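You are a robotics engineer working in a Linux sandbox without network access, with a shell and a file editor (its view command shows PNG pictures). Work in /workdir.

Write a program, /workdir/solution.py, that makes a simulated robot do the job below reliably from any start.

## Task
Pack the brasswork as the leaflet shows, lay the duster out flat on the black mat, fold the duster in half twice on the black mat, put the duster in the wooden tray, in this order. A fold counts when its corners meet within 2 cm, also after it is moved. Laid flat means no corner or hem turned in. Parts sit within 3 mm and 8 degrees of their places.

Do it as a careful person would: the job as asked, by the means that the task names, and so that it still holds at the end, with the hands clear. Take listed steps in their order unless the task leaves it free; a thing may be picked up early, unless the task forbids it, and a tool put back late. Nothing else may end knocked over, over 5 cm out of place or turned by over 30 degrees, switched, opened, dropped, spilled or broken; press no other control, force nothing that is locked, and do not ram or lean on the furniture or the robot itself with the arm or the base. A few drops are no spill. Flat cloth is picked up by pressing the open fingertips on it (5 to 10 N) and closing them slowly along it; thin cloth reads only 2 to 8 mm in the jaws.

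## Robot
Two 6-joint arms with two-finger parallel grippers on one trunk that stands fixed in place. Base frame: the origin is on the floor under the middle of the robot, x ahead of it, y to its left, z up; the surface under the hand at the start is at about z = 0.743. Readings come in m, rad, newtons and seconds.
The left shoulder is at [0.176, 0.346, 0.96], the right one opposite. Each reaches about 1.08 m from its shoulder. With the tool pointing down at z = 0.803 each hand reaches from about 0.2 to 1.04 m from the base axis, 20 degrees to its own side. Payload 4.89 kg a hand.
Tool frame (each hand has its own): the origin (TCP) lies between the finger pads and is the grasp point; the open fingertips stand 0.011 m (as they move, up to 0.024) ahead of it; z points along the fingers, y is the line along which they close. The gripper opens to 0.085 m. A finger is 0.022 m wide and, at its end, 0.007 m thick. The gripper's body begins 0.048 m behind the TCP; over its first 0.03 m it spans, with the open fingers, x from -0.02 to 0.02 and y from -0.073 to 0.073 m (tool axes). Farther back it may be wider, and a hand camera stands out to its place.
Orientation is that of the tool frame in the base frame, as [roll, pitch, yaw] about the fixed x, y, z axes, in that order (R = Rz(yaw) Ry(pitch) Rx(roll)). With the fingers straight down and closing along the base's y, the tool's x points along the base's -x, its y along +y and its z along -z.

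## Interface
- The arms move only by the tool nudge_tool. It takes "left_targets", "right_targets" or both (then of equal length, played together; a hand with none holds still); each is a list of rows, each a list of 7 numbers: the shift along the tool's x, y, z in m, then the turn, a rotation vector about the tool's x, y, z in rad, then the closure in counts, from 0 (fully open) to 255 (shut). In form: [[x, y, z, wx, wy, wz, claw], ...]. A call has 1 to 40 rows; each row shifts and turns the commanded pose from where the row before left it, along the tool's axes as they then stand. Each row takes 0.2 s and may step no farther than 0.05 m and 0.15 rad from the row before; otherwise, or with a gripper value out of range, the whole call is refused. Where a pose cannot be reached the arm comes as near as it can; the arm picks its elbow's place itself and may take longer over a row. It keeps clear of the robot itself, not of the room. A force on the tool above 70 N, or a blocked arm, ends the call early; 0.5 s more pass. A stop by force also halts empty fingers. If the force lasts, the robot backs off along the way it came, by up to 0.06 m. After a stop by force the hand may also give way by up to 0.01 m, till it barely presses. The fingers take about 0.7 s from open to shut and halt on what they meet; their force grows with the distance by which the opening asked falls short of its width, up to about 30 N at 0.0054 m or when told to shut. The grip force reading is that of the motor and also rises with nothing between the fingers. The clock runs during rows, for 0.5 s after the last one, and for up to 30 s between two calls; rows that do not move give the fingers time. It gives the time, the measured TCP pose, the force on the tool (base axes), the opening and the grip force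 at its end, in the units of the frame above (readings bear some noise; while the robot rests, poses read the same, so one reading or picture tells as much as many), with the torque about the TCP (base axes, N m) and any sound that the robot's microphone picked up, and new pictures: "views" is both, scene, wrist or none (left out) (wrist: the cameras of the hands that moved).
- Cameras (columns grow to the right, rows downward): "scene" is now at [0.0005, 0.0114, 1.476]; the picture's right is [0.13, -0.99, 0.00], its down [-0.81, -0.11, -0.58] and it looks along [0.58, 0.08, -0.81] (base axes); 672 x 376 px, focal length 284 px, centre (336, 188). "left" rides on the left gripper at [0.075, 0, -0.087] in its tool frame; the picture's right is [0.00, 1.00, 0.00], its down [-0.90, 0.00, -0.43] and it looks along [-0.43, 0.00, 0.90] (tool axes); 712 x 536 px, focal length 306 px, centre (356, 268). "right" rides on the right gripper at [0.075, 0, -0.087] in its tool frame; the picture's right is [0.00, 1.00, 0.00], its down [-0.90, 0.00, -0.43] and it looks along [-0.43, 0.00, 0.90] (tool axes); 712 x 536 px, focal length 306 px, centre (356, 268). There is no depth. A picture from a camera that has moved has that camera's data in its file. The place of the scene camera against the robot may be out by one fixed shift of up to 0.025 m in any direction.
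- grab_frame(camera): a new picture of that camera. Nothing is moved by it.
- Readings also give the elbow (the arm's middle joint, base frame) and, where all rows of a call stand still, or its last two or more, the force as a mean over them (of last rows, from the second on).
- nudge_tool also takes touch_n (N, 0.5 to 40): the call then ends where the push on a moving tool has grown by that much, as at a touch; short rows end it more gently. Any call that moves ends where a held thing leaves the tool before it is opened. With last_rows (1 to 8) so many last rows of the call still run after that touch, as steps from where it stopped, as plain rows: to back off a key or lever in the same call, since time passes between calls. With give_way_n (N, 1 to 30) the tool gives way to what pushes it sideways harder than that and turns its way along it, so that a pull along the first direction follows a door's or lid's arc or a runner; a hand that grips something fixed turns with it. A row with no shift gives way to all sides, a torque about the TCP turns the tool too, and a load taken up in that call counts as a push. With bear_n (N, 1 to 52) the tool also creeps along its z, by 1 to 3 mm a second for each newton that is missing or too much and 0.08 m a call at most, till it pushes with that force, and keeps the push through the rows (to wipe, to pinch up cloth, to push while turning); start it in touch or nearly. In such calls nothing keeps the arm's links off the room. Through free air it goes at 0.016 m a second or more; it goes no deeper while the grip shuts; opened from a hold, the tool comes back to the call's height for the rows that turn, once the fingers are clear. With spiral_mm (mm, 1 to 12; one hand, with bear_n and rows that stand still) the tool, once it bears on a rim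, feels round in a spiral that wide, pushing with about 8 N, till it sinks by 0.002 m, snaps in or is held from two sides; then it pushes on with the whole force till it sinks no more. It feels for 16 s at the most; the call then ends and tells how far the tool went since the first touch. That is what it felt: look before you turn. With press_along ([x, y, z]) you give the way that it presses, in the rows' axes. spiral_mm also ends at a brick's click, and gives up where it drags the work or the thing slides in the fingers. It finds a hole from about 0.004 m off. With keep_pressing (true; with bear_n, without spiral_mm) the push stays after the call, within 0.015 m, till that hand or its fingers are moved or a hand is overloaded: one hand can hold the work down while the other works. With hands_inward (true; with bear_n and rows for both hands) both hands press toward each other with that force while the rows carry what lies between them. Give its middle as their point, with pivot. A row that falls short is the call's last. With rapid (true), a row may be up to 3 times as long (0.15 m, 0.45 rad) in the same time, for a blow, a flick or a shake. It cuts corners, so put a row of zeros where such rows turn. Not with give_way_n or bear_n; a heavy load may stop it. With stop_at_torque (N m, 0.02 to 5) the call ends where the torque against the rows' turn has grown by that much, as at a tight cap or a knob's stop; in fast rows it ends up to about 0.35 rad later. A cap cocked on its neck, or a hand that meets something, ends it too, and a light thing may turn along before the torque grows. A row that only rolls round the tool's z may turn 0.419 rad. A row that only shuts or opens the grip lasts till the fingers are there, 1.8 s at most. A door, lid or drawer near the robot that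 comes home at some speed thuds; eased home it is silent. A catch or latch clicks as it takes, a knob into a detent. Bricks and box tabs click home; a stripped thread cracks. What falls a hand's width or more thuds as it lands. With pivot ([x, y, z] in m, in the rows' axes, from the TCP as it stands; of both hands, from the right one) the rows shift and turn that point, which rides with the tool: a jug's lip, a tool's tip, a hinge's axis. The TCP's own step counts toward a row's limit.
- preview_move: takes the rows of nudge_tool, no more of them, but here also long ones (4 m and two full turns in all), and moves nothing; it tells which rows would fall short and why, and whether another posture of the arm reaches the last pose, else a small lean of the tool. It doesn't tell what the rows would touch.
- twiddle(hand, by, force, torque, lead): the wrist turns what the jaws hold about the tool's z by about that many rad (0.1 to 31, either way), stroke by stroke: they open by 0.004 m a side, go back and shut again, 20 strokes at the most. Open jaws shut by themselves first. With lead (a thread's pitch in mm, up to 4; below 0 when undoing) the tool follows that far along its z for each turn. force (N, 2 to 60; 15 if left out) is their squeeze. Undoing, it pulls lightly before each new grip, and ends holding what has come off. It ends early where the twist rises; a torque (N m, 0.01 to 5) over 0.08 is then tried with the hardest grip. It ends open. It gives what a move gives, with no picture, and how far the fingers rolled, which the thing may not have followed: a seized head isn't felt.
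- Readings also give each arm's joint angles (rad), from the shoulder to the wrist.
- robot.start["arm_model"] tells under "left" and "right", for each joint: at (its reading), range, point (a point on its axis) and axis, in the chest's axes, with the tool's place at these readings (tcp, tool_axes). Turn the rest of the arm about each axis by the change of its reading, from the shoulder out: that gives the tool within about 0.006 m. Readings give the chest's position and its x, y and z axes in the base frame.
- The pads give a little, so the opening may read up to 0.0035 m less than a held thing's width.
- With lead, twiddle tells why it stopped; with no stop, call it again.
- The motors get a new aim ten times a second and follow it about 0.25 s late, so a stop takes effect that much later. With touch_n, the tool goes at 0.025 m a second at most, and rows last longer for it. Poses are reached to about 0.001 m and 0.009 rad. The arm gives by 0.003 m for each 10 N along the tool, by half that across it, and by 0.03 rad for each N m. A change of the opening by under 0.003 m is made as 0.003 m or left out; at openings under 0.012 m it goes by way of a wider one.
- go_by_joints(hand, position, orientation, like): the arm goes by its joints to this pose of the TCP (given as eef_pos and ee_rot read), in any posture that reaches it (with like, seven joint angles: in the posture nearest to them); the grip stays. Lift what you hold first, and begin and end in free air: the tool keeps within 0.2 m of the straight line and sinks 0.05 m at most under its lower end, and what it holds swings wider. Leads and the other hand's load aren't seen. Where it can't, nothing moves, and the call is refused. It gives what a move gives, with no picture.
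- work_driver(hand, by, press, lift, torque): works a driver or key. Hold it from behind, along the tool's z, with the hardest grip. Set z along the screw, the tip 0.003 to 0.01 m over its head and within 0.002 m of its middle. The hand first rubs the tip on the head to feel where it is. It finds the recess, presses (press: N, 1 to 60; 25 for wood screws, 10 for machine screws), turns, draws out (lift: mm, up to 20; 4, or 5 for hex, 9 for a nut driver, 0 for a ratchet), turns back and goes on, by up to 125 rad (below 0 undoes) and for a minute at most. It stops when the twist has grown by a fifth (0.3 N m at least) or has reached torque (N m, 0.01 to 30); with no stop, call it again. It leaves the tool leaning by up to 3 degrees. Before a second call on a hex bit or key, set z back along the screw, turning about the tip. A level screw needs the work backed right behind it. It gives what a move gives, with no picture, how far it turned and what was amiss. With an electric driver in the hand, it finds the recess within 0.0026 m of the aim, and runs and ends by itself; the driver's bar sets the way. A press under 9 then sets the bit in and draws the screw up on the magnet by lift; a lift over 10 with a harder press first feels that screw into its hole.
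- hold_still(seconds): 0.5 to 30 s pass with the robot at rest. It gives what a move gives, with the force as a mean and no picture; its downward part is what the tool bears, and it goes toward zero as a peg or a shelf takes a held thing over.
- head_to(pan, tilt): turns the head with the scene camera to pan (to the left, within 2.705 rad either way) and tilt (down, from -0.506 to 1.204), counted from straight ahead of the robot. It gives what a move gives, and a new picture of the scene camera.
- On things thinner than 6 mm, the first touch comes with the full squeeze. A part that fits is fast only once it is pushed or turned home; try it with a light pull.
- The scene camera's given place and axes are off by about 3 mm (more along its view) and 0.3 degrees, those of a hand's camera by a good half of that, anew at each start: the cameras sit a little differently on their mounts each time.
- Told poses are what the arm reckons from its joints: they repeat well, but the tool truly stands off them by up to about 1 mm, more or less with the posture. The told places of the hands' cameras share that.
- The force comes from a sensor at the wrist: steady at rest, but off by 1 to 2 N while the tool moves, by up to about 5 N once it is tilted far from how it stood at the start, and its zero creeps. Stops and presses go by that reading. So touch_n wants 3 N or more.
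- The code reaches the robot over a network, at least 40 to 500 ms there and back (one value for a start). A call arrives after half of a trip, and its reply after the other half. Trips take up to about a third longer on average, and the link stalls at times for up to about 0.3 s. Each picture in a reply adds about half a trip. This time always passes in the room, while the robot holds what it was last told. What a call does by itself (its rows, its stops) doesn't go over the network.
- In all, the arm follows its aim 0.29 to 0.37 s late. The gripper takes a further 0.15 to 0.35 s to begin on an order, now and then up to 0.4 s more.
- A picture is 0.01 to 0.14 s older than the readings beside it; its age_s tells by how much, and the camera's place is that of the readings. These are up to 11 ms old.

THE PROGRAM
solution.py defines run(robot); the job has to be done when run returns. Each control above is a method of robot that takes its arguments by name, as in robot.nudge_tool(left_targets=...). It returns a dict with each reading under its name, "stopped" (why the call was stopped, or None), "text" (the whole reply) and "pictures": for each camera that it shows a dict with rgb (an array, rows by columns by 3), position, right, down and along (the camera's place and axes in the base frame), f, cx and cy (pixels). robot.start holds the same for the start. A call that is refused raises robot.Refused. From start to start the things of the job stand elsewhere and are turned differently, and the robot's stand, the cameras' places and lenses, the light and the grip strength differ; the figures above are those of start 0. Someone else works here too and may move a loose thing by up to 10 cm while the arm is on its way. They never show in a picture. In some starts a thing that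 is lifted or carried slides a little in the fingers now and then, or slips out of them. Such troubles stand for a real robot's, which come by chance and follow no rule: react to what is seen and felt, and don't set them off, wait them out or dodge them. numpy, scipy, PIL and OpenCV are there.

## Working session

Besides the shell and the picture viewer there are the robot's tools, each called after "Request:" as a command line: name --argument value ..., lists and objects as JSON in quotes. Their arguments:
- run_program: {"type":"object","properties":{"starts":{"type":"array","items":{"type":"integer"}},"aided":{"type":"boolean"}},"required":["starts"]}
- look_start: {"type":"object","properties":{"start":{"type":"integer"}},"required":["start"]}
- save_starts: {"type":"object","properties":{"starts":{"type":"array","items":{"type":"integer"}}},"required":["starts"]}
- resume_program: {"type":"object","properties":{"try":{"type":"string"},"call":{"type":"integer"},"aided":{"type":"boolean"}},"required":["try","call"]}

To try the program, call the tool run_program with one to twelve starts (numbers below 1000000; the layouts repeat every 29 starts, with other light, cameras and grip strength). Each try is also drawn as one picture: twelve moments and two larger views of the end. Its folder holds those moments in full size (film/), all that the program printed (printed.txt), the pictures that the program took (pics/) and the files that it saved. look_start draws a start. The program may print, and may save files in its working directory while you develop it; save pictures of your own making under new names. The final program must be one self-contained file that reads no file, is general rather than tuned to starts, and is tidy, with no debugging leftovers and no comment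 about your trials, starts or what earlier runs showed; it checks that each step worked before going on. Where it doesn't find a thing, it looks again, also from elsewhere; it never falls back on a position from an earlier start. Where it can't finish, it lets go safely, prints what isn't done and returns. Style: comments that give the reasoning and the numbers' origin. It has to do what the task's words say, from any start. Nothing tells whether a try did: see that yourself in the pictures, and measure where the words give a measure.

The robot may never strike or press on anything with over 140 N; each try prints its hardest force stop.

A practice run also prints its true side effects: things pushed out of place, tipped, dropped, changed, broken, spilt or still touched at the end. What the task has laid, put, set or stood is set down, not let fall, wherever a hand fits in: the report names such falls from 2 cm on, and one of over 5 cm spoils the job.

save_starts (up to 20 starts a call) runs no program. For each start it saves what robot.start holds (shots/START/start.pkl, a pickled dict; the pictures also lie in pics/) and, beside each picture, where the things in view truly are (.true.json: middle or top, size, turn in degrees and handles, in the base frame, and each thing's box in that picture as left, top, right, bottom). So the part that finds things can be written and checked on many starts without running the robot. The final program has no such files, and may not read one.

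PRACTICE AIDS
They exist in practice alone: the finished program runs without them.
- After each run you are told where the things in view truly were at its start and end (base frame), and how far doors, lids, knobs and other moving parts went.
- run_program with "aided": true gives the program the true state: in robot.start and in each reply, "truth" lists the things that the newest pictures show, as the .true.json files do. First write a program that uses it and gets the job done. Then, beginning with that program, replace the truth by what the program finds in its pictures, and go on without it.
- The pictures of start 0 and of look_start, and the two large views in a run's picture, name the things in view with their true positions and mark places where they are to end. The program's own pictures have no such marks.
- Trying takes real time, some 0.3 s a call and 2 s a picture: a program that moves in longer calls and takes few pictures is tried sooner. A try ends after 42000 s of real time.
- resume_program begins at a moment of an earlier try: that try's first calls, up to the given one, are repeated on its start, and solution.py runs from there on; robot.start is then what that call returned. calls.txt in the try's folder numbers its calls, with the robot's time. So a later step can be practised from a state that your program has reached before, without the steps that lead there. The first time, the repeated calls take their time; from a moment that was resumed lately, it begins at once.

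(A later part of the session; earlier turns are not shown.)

```bash
cd /workdir && python dev/seq.py runs/035* && python dev/f2.py runs/035*
```

```text
256 raw c3(9,2,3)c2(-4,9,1) c3(9,2,3)s(10,3) drag(-11,2) c3(2,1,4)s(1,1) c2(-5,7,1)s(-5,9) 
   F2: (3,-7,13)(-1,3)(6,-2)=15 skim skim (3,-5,8)(-2,3)(6,-2)=11 s(6,-6)(0,2) drag(-1,9) (2,-1,12)(-2,3)(6,-2)=12 s(6,-4)(0,2) drag(-1,7) (1,4,12)(-3,8)(6,-2)=13 s(6,0)(0,8) 
   TRAY: (0,-9,9)(-3,2)(6,-5)=13 s(-1,-11)(-3,4)
257 raw c3(2,-3,12)c2(-12,8,3) c3(2,-3,12)s(6,-8) drag(-6,16) c3(1,5,7)s(-1,2) c2(-18,9,3)s(-19,14) drag(17,0) c2(-10,6,2)s(-10,8) 
   F2: (16,-4,14)(4,6)(-1,3)=22 skim skim (16,6,9)(2,6)(-1,3)=19 s(17,0)(1,0) drag(-11,1) (4,2,9)(1,5)(-1,3)=10 s(5,-5)(-1,-1) drag(-1,9) (5,6,10)(1,10)(-1,3)=13 s(6,-3)(0,4) 
   TRAY: (6,-4,9)(-3,6)(0,0)=15 s(9,-5)(-4,7)
258 raw c3(10,3,5)c2(-7,9,0) c3(10,3,5)s(7,3) c2(-7,9,0)s(-7,10) 
   F2: (4,-9,11)(-3,-4)(10,4)=17 skim skim (3,-8,7)(-3,-4)(10,4)=15 s(-4,-17)(-2,2) drag(7,12) (8,0,9)(2,4)(13,7)=15 s(9,-1)(1,5) 
   TRAY: (1,-18,9)(1,-2)(11,2)=23 s(-4,-18)(-3,2) EVEN (3,-12,11)(2,-2)(14,1)=19 s(-4,-14)(-1,3)
259 raw c3(5,0,3)c2(-6,10,2) c3(5,0,3)s(7,0) c2(-6,10,2)s(-5,9) 
   F2: (4,-10,16)(-3,1)(7,-1)=19 skim skim (-1,-5,12)(-3,1)(7,-1)=13 s(-5,-14)(-3,1) drag(7,14) (5,4,12)(-1,6)(7,-1)=14 s(6,1)(-2,4) 
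   TRAY: (0,-4,13)(-5,5)(4,1)=14 s(5,-7)(-5,4)
260 raw c3(12,2,3)c2(-2,11,2) c3(12,2,3)s(12,0) drag(-12,6) c3(3,4,3)s(-1,-1) c2(-7,9,1)s(-6,6) 
   F2: (9,-5,13)(1,5)(3,4)=17 skim skim (6,-3,9)(1,5)(3,4)=11 s(6,-9)(-1,0) drag(-1,12) (6,5,11)(0,11)(3,4)=13 s(5,-4)(-3,4) drag(-1,8) (6,7,12)(0,13)(3,4)=15 s(5,-2)(-3,6) 
   TRAY: (5,-2,9)(-3,8)(3,2)=14 s(9,-4)(-2,8)
261 raw c3(8,2,2)c2(-7,8,0) c3(8,2,2)s(9,1) drag(-9,4) c3(2,2,2)s(0,0) c2(-8,7,0)s(-6,7) 
   F2: (7,-8,11)(-1,1)(5,0)=15 skim skim (3,-7,7)(-1,1)(5,0)=10 s(4,-10)(-2,-1) drag(0,13) (3,2,9)(-1,6)(5,0)=10 s(3,-2)(-2,3) 
   TRAY: (3,-6,8)(-4,4)(5,-1)=13 s(7,-5)(-3,6)
262 raw c3(11,1,3)c2(-6,9,1) c3(11,1,3)s(8,2) c2(-6,9,1)s(-6,9) 
   F2: (6,-10,16)(-4,0)(13,0)=20 skim skim (1,-8,10)(-4,0)(13,0)=17 s(4,-10)(-3,1) drag(0,13) (2,2,11)(-3,7)(14,6)=17 s(5,-1)(-4,7) 
   TRAY: (0,1,10)(-3,11)(12,6)=16 s(-3,-7)(-4,12) EVEN (1,4,13)(-2,11)(13,5)=16 s(-4,-9)(-3,12) EVEN (1,8,2)(-3,9)(13,4)=17 s(-4,10)(-4,10)
263 raw c3(14,4,3)c2(-6,11,2) c3(14,4,3)s(12,3) drag(-13,2) c3(2,3,3)s(-2,1) c2(-8,8,1)s(-6,6) 
   F2: (11,-9,14)(3,-4)(3,1)=20 skim skim (6,-6,9)(2,-3)(3,2)=12 s(5,-9)(-5,-1) drag(-1,11) (7,6,11)(2,7)(4,9)=14 s(4,0)(-1,6) 
   TRAY: (7,-12,10)(2,-2)(4,2)=17 s(12,-11)(1,4) EVEN (6,-6,4)(2,0)(5,2)=9 s(0,-7)(2,5)
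264 raw c3(6,1,3)c2(-4,10,1) c3(6,1,3)s(6,1) c2(-4,10,1)s(-3,8) 
   F2: (2,-8,10)(-2,-5)(6,1)=13 skim skim (0,-7,8)(-2,-5)(6,1)=12 s(-4,-5)(-2,2) drag(6,8) (4,-2,9)(0,-1)(8,3)=10 s(-3,-10)(-2,2) drag(6,13) (9,8,9)(3,6)(12,9)=15 s(13,7)(-2,2) drag(-9,0) (1,6,9)(-1,6)(12,9)=15 s(-1,7)(-1,7) 
   TRAY: (-3,-12,8)(-4,-2)(9,3)=20 s(-5,-14)(-3,1)
265 raw c3(10,1,3)c2(-4,8,1) c3(10,1,3)s(10,1) drag(-11,3) c3(5,1,3)s(4,1) c2(-5,7,1)s(-4,5) 
   F2: FOLD False  (58,-366,1)(22,-375)(7,-1)=376 (44,-33,19)(-9,8)(7,-1)=68 skim skim (38,-3,17)(-9,11)(7,-1)=51 s(12,-14)(-10,10) drag(-8,0) (32,-4,21)(-9,11)(7,-1)=48 s(7,-18)(-10,11) 
   TRAY: (25,1,17)(-7,18)(9,0)=40 s(4,-14)(-11,21) EVEN (15,11,23)(-9,19)(10,6)=34 s(-5,-4)(-12,22) EVEN (15,5,31)(-9,3)(12,-6)=39 s(-6,-18)(-24,5)
266 raw c3(12,-1,4)c2(-5,10,1) c3(12,-1,4)s(13,1) drag(-15,3) c3(1,1,3)s(1,0) c2(-7,4,1)s(-8,1) 
   F2: (10,-13,17)(5,9)(-1,-5)=25 skim skim (5,-6,11)(3,9)(-1,-5)=17 s(6,-11)(3,7) 
   TRAY: (-2,-7,10)(-6,12)(-1,-1)=21 s(1,-9)(-7,15) EVEN (-10,-2,14)(-8,13)(-1,-1)=21 s(-7,-6)(-19,16) EVEN (-8,-2,22)(-7,9)(-1,-1)=24 s(-6,-17)(-8,7)
267 raw c3(12,2,3)c2(-3,9,2) c3(12,2,3)s(13,2) drag(-13,2) c3(3,-1,2)s(-1,1) c2(-4,7,1)s(-5,7) 
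   F2: (17,-15,18)(8,2)(3,-1)=29 skim skim (3,-3,19)(7,6)(3,-1)=19 s(-2,-10)(-1,2) drag(5,12) (9,6,19)(11,15)(4,1)=22 s(7,-4)(11,15) 
   TRAY: (3,-20,19)(6,2)(3,-11)=28 s(-1,-38)(0,-1) EVEN (3,-11,23)(9,7)(4,-10)=27 s(-1,-28)(1,-2) EVEN (1,-7,21)(10,8)(4,-9)=27 s(-1,-18)(1,-1)
035 256 st (-5,7) R n2 fy-13/-2 g6.3 fz4 | L n2 fy-6/-10 g7.3 fz8 True  (3,-7)(-1,3)
035 257 st (-10,6) R n2 fy-10/-12 g4.4 fz12 | L n2 fy-7/-9 g3.6 fz12 True  (16,-4)(4,6)
035 258 st (-7,9) R n2 fy-11/-9 g4.3 fz1 | L n2 fy-8/-6 g4.8 fz8 True  (4,-9)(-3,-4)
035 259 st (-6,10) R n2 fy-8/-9 g4.4 fz3 | L n2 fy-7/-10 g3.6 fz10 True  (4,-10)(-3,1)
035 260 st (-7,9) R n2 fy-9/-7 g4.3 fz1 | L n2 fy-9/-11 g2.9 fz8 True  (9,-5)(1,5)
035 261 st (-8,7) R n2 fy-8/+0 g6.1 fz29 | L n2 fy-9/-10 g3.2 fz10 True  (7,-8)(-1,1)
035 262 st (-6,9) R n2 fy-7/-3 g4.1 fz23 | L n2 fy-7/-10 g6.8 fz10 True  (6,-10)(-4,0)
035 263 st (-8,8) R n2 fy-9/+0 g5.3 fz36 | L n2 fy-9/-10 g2.8 fz7 True  (11,-9)(3,-4)
035 264 st (-4,10) R n2 fy-9/-3 g4.6 fz3 | L n2 fy-10/-10 g6.5 fz9 True  (2,-8)(-2,-5)
035 265 st (-5,7) R n2 fy-9/-10 g3.3 fz8 | L n2 fy-10/-9 g2.0 fz9 False (58,-366)(22,-375)
035 266 st (-7,4) R n2 fy-1/-11 g3.2 fz2 | L n2 fy-11/+0 g2.3 fz1 True  (10,-13)(5,9)
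035 267 st (-4,7) R n2 fy-2/-10 g3.1 fz25 | L n2 fy-13/-12 g4.8 fz10 True  (17,-15)(8,2)
```

```bash
cd /workdir && cat dev/vv.py; for s in 265 266 267; do echo == $s; grep -nE "^(FLAT|FOLD|EVEN|STOW|TAKE|SEE|DUSTER|TIPS|SLIDE)" runs/035_start$s/log.txt | sed -n '/FOLD1/,$p' | cut -c1-170; done
```

```text
import sys,pickle,numpy as np,cv2
D=sys.argv[1]; ims=[]
for v in sys.argv[2:]:
    p=pickle.load(open(f'{D}/v{int(v):02d}.pkl','rb')); im=np.ascontiguousarray(p['pic']['rgb'][::-1,::-1,::-1][40:420,130:590]); cv2.putText(im,v,(10,30),0,1,(0,0,255),2); ims.append(im)
while len(ims)%3: ims.append(ims[0]*0)
cv2.imwrite('/tmp/m.png',np.vstack([np.hstack(ims[i:i+3]) for i in range(0,len(ims),3)]))
== 265
127:FOLD1
138:TAKE True 
147:TAKE True 
154:FOLD False 
156:DUSTER raw [343,245,744] [401,-121,745] [365,-130,744] [350,244,747] top 0.767 open 0.49 MISS 03:8 12:37
160:SEE v13 [343,246] [363,-128] [521,-148] [534,241] area 0.480 yaw -0.02
161:DUSTER  [343,245,744] [401,-121,745] [365,-130,744] [350,244,747] top 0.767 open 0.49 MISS 03:8 12:37
172:TAKE True 
181:TAKE True 
188:FOLD True 
190:DUSTER raw [343,245,744] [387,212,763] [334,253,754] [350,244,746] top 0.779 open 0.27 MISS 03:7 12:68 01:58 23:20 max 68
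191:SLIDE {'l': ([0.402, 0.19], [0.403, 0.227])} (4, 7, 0.005, True) {}
200:SLIDE {'l': ([0.364, 0.19], [0.365, 0.227])} (4, 7, 0.005, True) {}
212:TIPS 4 near [343. 246.] top [355. 232.] stack [333. 256.]
213:DUSTER close mat v16 [343,245,744] [381,242,761] [334,256,747] [350,244,746] top 0.781 open 0.26 MISS 03:7 12:51 01:42 23:20 max 51
214:SLIDE {'l': ([0.38, 0.207], [0.372, 0.207])} (4, 4, 0.005, False) {}
227:TIPS 4 near [343. 246.] top [350. 228.] stack [333. 257.]
228:DUSTER close mat v17 [343,245,744] [375,241,765] [334,256,745] [350,244,746] top 0.781 open 0.26 MISS 03:7 12:48 01:38 23:20 max 48
232:SEE v18 [334,257] [337,72] [539,75] [519,252] area 0.257 yaw 0.03
233:DUSTER  [343,245,744] [375,241,765] [334,256,745] [350,244,746] top 0.781 open 0.26 MISS 03:7 12:48 01:38 23:20 max 48
234:FOLD2
247:TAKE True 
254:STOW None 
258:SEE v20 [374,-226] [362,-423] [568,-426] [553,-226] area 0.275 yaw -0.00
259:DUSTER  [383,-246,746] [408,-245,763] [376,-228,746] [392,-246,748] top 0.777 open 0.28 MISS 03:9 12:40 01:30 23:24 max 40
263:TIPS 5 near [ 374. -226.] top [ 387. -260.] stack [ 372. -225.]
264:DUSTER close tray v21 [383,-246,746] [408,-245,763] [376,-228,746] [392,-246,748] top 0.777 open 0.28 MISS 03:9 12:40 01:30 23:24 max 40
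265:EVEN
275:TIPS 5 near [ 374. -226.] top [ 372. -233.] stack [ 365. -207.]
276:DUSTER close tray v22 [377,-229,746] [392,-218,769] [368,-210,746] [387,-223,746] top 0.778 open 0.27 MISS 03:12 12:34 01:30 23:23 max 34
277:EVEN
286:TIPS 5 near [ 374. -226.] top [ 369. -227.] stack [ 351. -204.]
287:DUSTER close tray v23 [375,-209,746] [390,-204,777] [366,-206,746] [387,-215,747] top 0.778 open 0.25 MISS 03:13 12:39 01:35 23:23 max 39
== 266
142:FOLD1
153:TAKE True 
162:TAKE True 
169:FOLD True 
171:DUSTER raw [442,244,744] [452,231,761] [447,253,751] [441,239,745] top 0.776 open 0.26 MISS 03:5 12:25 01:24 23:16 max 25
172:SLIDE {'l': ([0.501, 0.191], [0.501, 0.228])} (4, 7, 0.005, True) {}
181:SLIDE {'l': ([0.463, 0.191], [0.463, 0.228])} (4, 7, 0.005, True) {}
193:TIPS 4 near [442. 247.] top [448. 236.] stack [445. 254.]
194:DUSTER close mat v14 [442,244,744] [447,238,755] [445,253,747] [441,239,745] top 0.776 open 0.26 MISS 03:5 12:17 01:13 23:15 max 17
198:SEE v15 [444,255] [431,61] [638,53] [629,237] area 0.260 yaw -0.04
199:DUSTER  [442,244,744] [447,238,755] [445,253,747] [441,239,745] top 0.776 open 0.26 MISS 03:5 12:17 01:13 23:15 max 17
200:FOLD2
213:TAKE True 
220:STOW None 
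224:SEE v17 [472,-219] [482,-414] [676,-399] [659,-214] area 0.257 yaw 0.06
225:DUSTER  [476,-234,746] [474,-241,756] [470,-222,749] [475,-235,748] top 0.776 open 0.27 MISS 03:2 12:21 01:12 23:14 max 21
229:TIPS 5 near [ 472. -219.] top [ 477. -243.] stack [ 469. -219.]
230:DUSTER close tray v18 [476,-234,746] [474,-241,756] [470,-222,749] [475,-235,748] top 0.776 open 0.27 MISS 03:2 12:21 01:12 23:14 max 21
231:EVEN
240:TIPS 5 near [ 472. -219.] top [ 468. -231.] stack [ 456. -209.]
241:DUSTER close tray v19 [475,-225,746] [465,-227,760] [467,-212,746] [474,-226,748] top 0.774 open 0.26 MISS 03:2 12:21 01:17 23:16 max 21
242:EVEN
251:TIPS 5 near [ 472. -219.] top [ 463. -229.] stack [ 461. -205.]
252:DUSTER close tray v20 [469,-212,746] [461,-214,768] [462,-203,747] [468,-213,747] top 0.774 open 0.26 MISS 03:2 12:24 01:23 23:12 max 24
== 267
127:FOLD1
138:TAKE True 
147:TAKE True 
154:FOLD True 
156:DUSTER raw [343,243,744] [360,228,762] [351,245,755] [346,242,746] top 0.785 open 0.26 MISS 03:4 12:20 01:29 23:11 max 29
157:SLIDE {'l': ([0.402, 0.188], [0.402, 0.225])} (4, 7, 0.005, True) {}
166:SLIDE {'l': ([0.364, 0.188], [0.364, 0.225])} (4, 7, 0.005, True) {}
178:TIPS 4 near [342. 243.] top [340. 233.] stack [341. 245.]
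179:DUSTER close mat v13 [343,243,744] [346,240,763] [350,249,750] [346,242,746] top 0.786 open 0.25 MISS 03:4 12:16 01:19 23:9 max 19
180:SLIDE {'l': ([0.365, 0.209], [0.37, 0.221])} (4, 4, 0.005, False) {}
193:TIPS 4 near [342. 243.] top [349. 239.] stack [353. 258.]
194:DUSTER close mat v14 [343,243,744] [352,249,763] [354,258,748] [347,244,746] top 0.786 open 0.25 MISS 03:5 12:18 01:22 23:16 max 22
198:SEE v15 [354,260] [339,66] [543,72] [535,243] area 0.247 yaw -0.02
199:DUSTER  [343,243,744] [352,249,763] [354,258,748] [347,244,746] top 0.786 open 0.25 MISS 03:5 12:18 01:22 23:16 max 22
200:FOLD2
213:TAKE True 
220:STOW None 
224:SEE v17 [387,-270] [382,-465] [578,-458] [584,-270] area 0.255 yaw -0.01
225:DUSTER  [381,-272,746] [384,-292,765] [387,-270,752] [384,-283,748] top 0.781 open 0.25 MISS 03:12 12:26 01:28 23:14 max 28
229:TIPS 5 near [ 387. -270.] top [ 380. -310.] stack [ 381. -273.]
230:DUSTER close tray v18 [381,-272,746] [384,-292,765] [387,-270,752] [384,-283,748] top 0.781 open 0.25 MISS 03:12 12:26 01:28 23:14 max 28
231:EVEN
241:TIPS 5 near [ 387. -270.] top [ 382. -291.] stack [ 384. -265.]
242:DUSTER close tray v19 [383,-263,746] [386,-274,769] [392,-256,750] [387,-273,748] top 0.779 open 0.26 MISS 03:11 12:27 01:26 23:18 max 27
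243:EVEN
252:TIPS 5 near [ 387. -270.] top [ 385. -273.] stack [ 387. -256.]
253:DUSTER close tray v20 [386,-255,746] [387,-262,767] [396,-247,747] [390,-264,748] top 0.778 open 0.26 MISS 03:10 12:27 01:22 23:18 max 27
```

```bash
cd /workdir && python dev/vv.py runs/035_start267 11 12 13 14 15 17 18 19 20; cp /tmp/m.png /tmp/m267.png; python dev/vv.py runs/035_start266 12 13 14 15 17 18 19 20;  cp /tmp/m.png /tmp/m266.png; python dev/vv.py runs/035_start265 10 11 12 13 14 15 16 17 21;  cp /tmp/m.png /tmp/m265.png; sed -n 127,156p runs/035_start265/log.txt | cut -c1-220;  sed -n 127,156p runs/035_start267/log.txt | cut -c1-220
```

```text
FOLD1
  #92 preview_move  PREVIEW every row is in reach
  #93 nudge_tool  L[15] [0.4992 0.5004 1.0009] F[0.1, -0.2, -0.2] gap 0.0851 t=163.2
  #94 nudge_tool  R[10] [ 0.4027 -0.1216  0.7696] F[0.7, 0.9, 0.0] gap 0.0524 t=165.9
  #95 nudge_tool {'bear_n': 12, 'press_along': [0.32025627677109436, -0.019506679234971906, 0.9471300896149064]} R[7] [ 0.4029 -0.1216  0.7664] F[1.3, -0.3, 13.6] gap 0.0532 t=168.0
  #96 nudge_tool {'bear_n': 12, 'press_along': [0.3174128470503465, -0.018578278810333727, 0.948105443547203]} R[3] [ 0.4028 -0.1193  0.7662] F[3.0, -5.4, 12.6] gap 0.0539 t=169.3
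  #97 nudge_tool {'bear_n': 12, 'press_along': [0.3155156385927272, -0.007204754482314258, 0.9488930252226925]} R[4] [ 0.4007 -0.1101  0.7686] F[-1.1, -9.6, 13.0] gap 0.0367 t=170.8
  #98 nudge_tool {'bear_n': 12, 'press_along': [0.3107671125398282, -0.014819999747796894, 0.9503705431941448]} R[3] [ 0.4003 -0.1031  0.7696] F[-3.3, -10.8, 13.4] gap 0.0240 t=172.0
  #99 nudge_tool  R[1] [ 0.4007 -0.101   0.7702] F[-0.3, -3.3, 4.5] gap 0.0229 t=172.9
  #100 nudge_tool  R[8] [ 0.4    -0.0914  0.7712] F[-1.1, -3.5, 8.7] gap 0.0033 t=175.2
  #101 nudge_tool  R[2] [ 0.4    -0.0914  0.7712] F[-1.3, -3.4, 8.4] gap 0.0033 t=176.3
TAKE True 
  #102 nudge_tool  L[18] [ 0.52   -0.1263  0.7683] F[0.8, 0.6, 1.0] gap 0.0524 t=180.6
  #103 nudge_tool {'bear_n': 12, 'press_along': [-0.25901281639897206, -0.023751007590249968, 0.9655818197229692]} L[7] [ 0.5192 -0.128   0.7653] F[-1.0, 0.8, 11.9] gap 0.0532 t=182.6
  #104 nudge_tool {'bear_n': 12, 'press_along': [-0.2551472590634734, -0.006374405124682355, 0.9668811939176928]} L[3] [ 0.5191 -0.1248  0.7654] F[0.6, -6.7, 9.1] gap 0.0537 t=183.9
  #105 nudge_tool {'bear_n': 12, 'press_along': [-0.25030957884256927, -0.0034782770370909415, 0.9681596027146087]} L[4] [ 0.52   -0.1152  0.7682] F[0.2, -10.9, 12.7] gap 0.0381 t=185.4
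  #106 nudge_tool {'bear_n': 12, 'press_along': [-0.25901281639897206, -0.01699140815383798, 0.9657244187603531]} L[3] [ 0.5196 -0.1082  0.7695] F[1.7, -9.4, 12.8] gap 0.0240 t=187.5
  #107 nudge_tool  L[1] [ 0.5198 -0.1065  0.7699] F[0.1, -6.5, 8.3] gap 0.0231 t=188.4
  #108 nudge_tool  L[8] [ 0.5182 -0.0971  0.7695] F[-0.3, -5.0, 9.6] gap 0.0020 t=190.7
  #109 nudge_tool  L[2] [ 0.5182 -0.097   0.7695] F[-0.4, -4.8, 9.7] gap 0.0020 t=191.7
TAKE True 
  #110 nudge_tool  L[7] [ 0.5172 -0.0233  0.8527] F[-0.4, 0.1, 0.5] gap 0.0020 R[7] [ 0.3991 -0.0204  0.8534] F[1.1, 0.4, -0.2] gap 0.0024 t=193.8
  #111 grab_frame {'camera': 'right'}
  #112 nudge_tool  L[3] [ 0.5181 -0.0633  0.8168] F[-0.1, 0.1, 0.8] gap 0.0020 R[3] [ 0.3998 -0.0592  0.8176] F[1.2, 0.7, 0.2] gap 0.0024 t=195.2
  #113 nudge_tool  L[4] [ 0.5191 -0.0967  0.7781] F[0.3, 0.9, 0.5] gap 0.0020 R[4] [ 0.4016 -0.0909  0.7788] F[0.1, 1.0, 0.5] gap 0.0024 t=196.8
  #114 nudge_tool  L[6] [ 0.5193 -0.118   0.7765] F[0.3, 1.0, 0.0] gap 0.0449 R[6] [ 0.4013 -0.1133  0.7768] F[0.7, 1.0, 0.1] gap 0.0451 t=198.7
  #115 nudge_tool  L[3] [ 0.5197 -0.1185  0.8407] F[0.2, 0.4, -0.4] gap 0.0449 R[3] [ 0.4014 -0.1132  0.8401] F[0.6, 1.0, -0.6] gap 0.0451 t=199.9
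FOLD False 
  #116 grab_frame {'camera': 'right'}
DUSTER raw [343,245,744] [401,-121,745] [365,-130,744] [350,244,747] top 0.767 open 0.49 MISS 03:8 12:37
FOLD1
  #92 preview_move  PREVIEW every row is in reach
  #93 nudge_tool  L[15] [0.5021 0.4995 1.0005] F[-0.5, -0.5, -0.9] gap 0.0848 t=200.9
  #94 nudge_tool  R[10] [ 0.4015 -0.1263  0.7688] F[0.5, 0.0, 0.5] gap 0.0524 t=204.0
  #95 nudge_tool {'bear_n': 12, 'press_along': [0.3155156385927272, -0.014795587161236272, 0.9488050233867747]} R[7] [ 0.4025 -0.1246  0.7661] F[-1.5, -2.0, 11.7] gap 0.0532 t=206.5
  #96 nudge_tool {'bear_n': 12, 'press_along': [0.31551563859272713, -0.012897948788371163, 0.9488327169319554]} R[3] [ 0.403  -0.1233  0.7655] F[-1.1, -9.8, 12.5] gap 0.0549 t=208.2
  #97 nudge_tool {'bear_n': 12, 'press_along': [0.31551563859272713, -0.008153643747011073, 0.9488853460229376]} R[4] [ 0.4017 -0.1086  0.7685] F[-2.5, -2.2, 12.2] gap 0.0364 t=210.9
  #98 nudge_tool {'bear_n': 12, 'press_along': [0.31266746191268835, -0.026205905496968877, 0.9495010841374335]} R[3] [ 0.4013 -0.1092  0.7693] F[-3.1, -10.7, 13.2] gap 0.0224 t=212.6
  #99 nudge_tool  R[1] [ 0.4015 -0.108   0.7695] F[-1.3, -6.3, 7.5] gap 0.0216 t=213.9
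  #100 nudge_tool  R[8] [ 0.4018 -0.0976  0.7714] F[2.3, -0.6, 3.4] gap 0.0031 t=216.6
  #101 nudge_tool  R[2] [ 0.4021 -0.0974  0.7701] F[-9.0, -6.6, 25.8] gap 0.0031 t=218.1
TAKE True 
  #102 nudge_tool  L[18] [ 0.5209 -0.1324  0.7682] F[-0.7, -0.1, -0.1] gap 0.0515 t=222.8
  #103 nudge_tool {'bear_n': 12, 'press_along': [-0.2619092681495245, -0.01890751331996998, 0.9649072707765427]} L[7] [ 0.5211 -0.1344  0.7653] F[-3.3, -0.9, 9.9] gap 0.0535 t=225.9
  #104 nudge_tool {'bear_n': 12, 'press_along': [-0.2512776193772729, -0.007348973123958941, 0.9678871579859467]} L[3] [ 0.5213 -0.1308  0.7655] F[-0.2, -7.7, 10.1] gap 0.0532 t=227.6
  #105 nudge_tool {'bear_n': 12, 'press_along': [-0.2551472590634734, -0.001539939618528533, 0.9669009798207716]} L[4] [ 0.5214 -0.1213  0.7683] F[-1.0, -13.0, 14.6] gap 0.0364 t=229.5
  #106 nudge_tool {'bear_n': 12, 'press_along': [-0.2551472590634734, -0.017976242040253804, 0.9667350882814316]} L[3] [ 0.5207 -0.114   0.7696] F[1.1, -12.4, 12.8] gap 0.0221 t=231.8
  #107 nudge_tool  L[1] [ 0.5207 -0.1126  0.7699] F[1.8, -8.7, 9.5] gap 0.0213 t=233.1
  #108 nudge_tool  L[8] [ 0.5201 -0.1031  0.77  ] F[-0.7, -7.4, 9.9] gap 0.0048 t=235.8
  #109 nudge_tool  L[2] [ 0.5201 -0.103   0.77  ] F[-1.2, -7.1, 10.2] gap 0.0048 t=237.3
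TAKE True 
  #110 nudge_tool  L[7] [ 0.5174 -0.0279  0.8508] F[-0.1, 0.8, -0.8] gap 0.0025 R[7] [ 0.3989 -0.0235  0.8529] F[0.7, -0.2, -0.4] gap 0.0031 t=239.8
  #111 grab_frame {'camera': 'right'}
  #112 nudge_tool  L[9] [0.5151 0.0852 0.8851] F[0.2, -0.2, 0.0] gap 0.0025 R[9] [0.3978 0.0893 0.8838] F[0.9, -0.2, -0.3] gap 0.0031 t=243.4
  #113 nudge_tool  L[10] [0.5128 0.2018 0.7834] F[-0.1, -0.8, 0.4] gap 0.0025 R[10] [0.395  0.2014 0.7841] F[0.3, -0.6, 0.3] gap 0.0031 t=246.5
  #114 nudge_tool  L[6] [0.5118 0.2245 0.7808] F[0.1, -0.3, 0.4] gap 0.0448 R[6] [0.3962 0.2241 0.7817] F[0.9, -0.8, 0.2] gap 0.0451 t=248.8
  #115 nudge_tool  L[2] [0.5116 0.2242 0.8406] F[0.3, -0.4, -0.5] gap 0.0448 R[2] [0.3958 0.2242 0.8395] F[0.5, -0.3, 0.1] gap 0.0451 t=250.3
FOLD True 
  #116 grab_frame {'camera': 'right'}
DUSTER raw [343,243,744] [360,228,762] [351,245,755] [346,242,746] top 0.785 open 0.26 MISS 03:4 12:20 01:29 23:11 max 29
```

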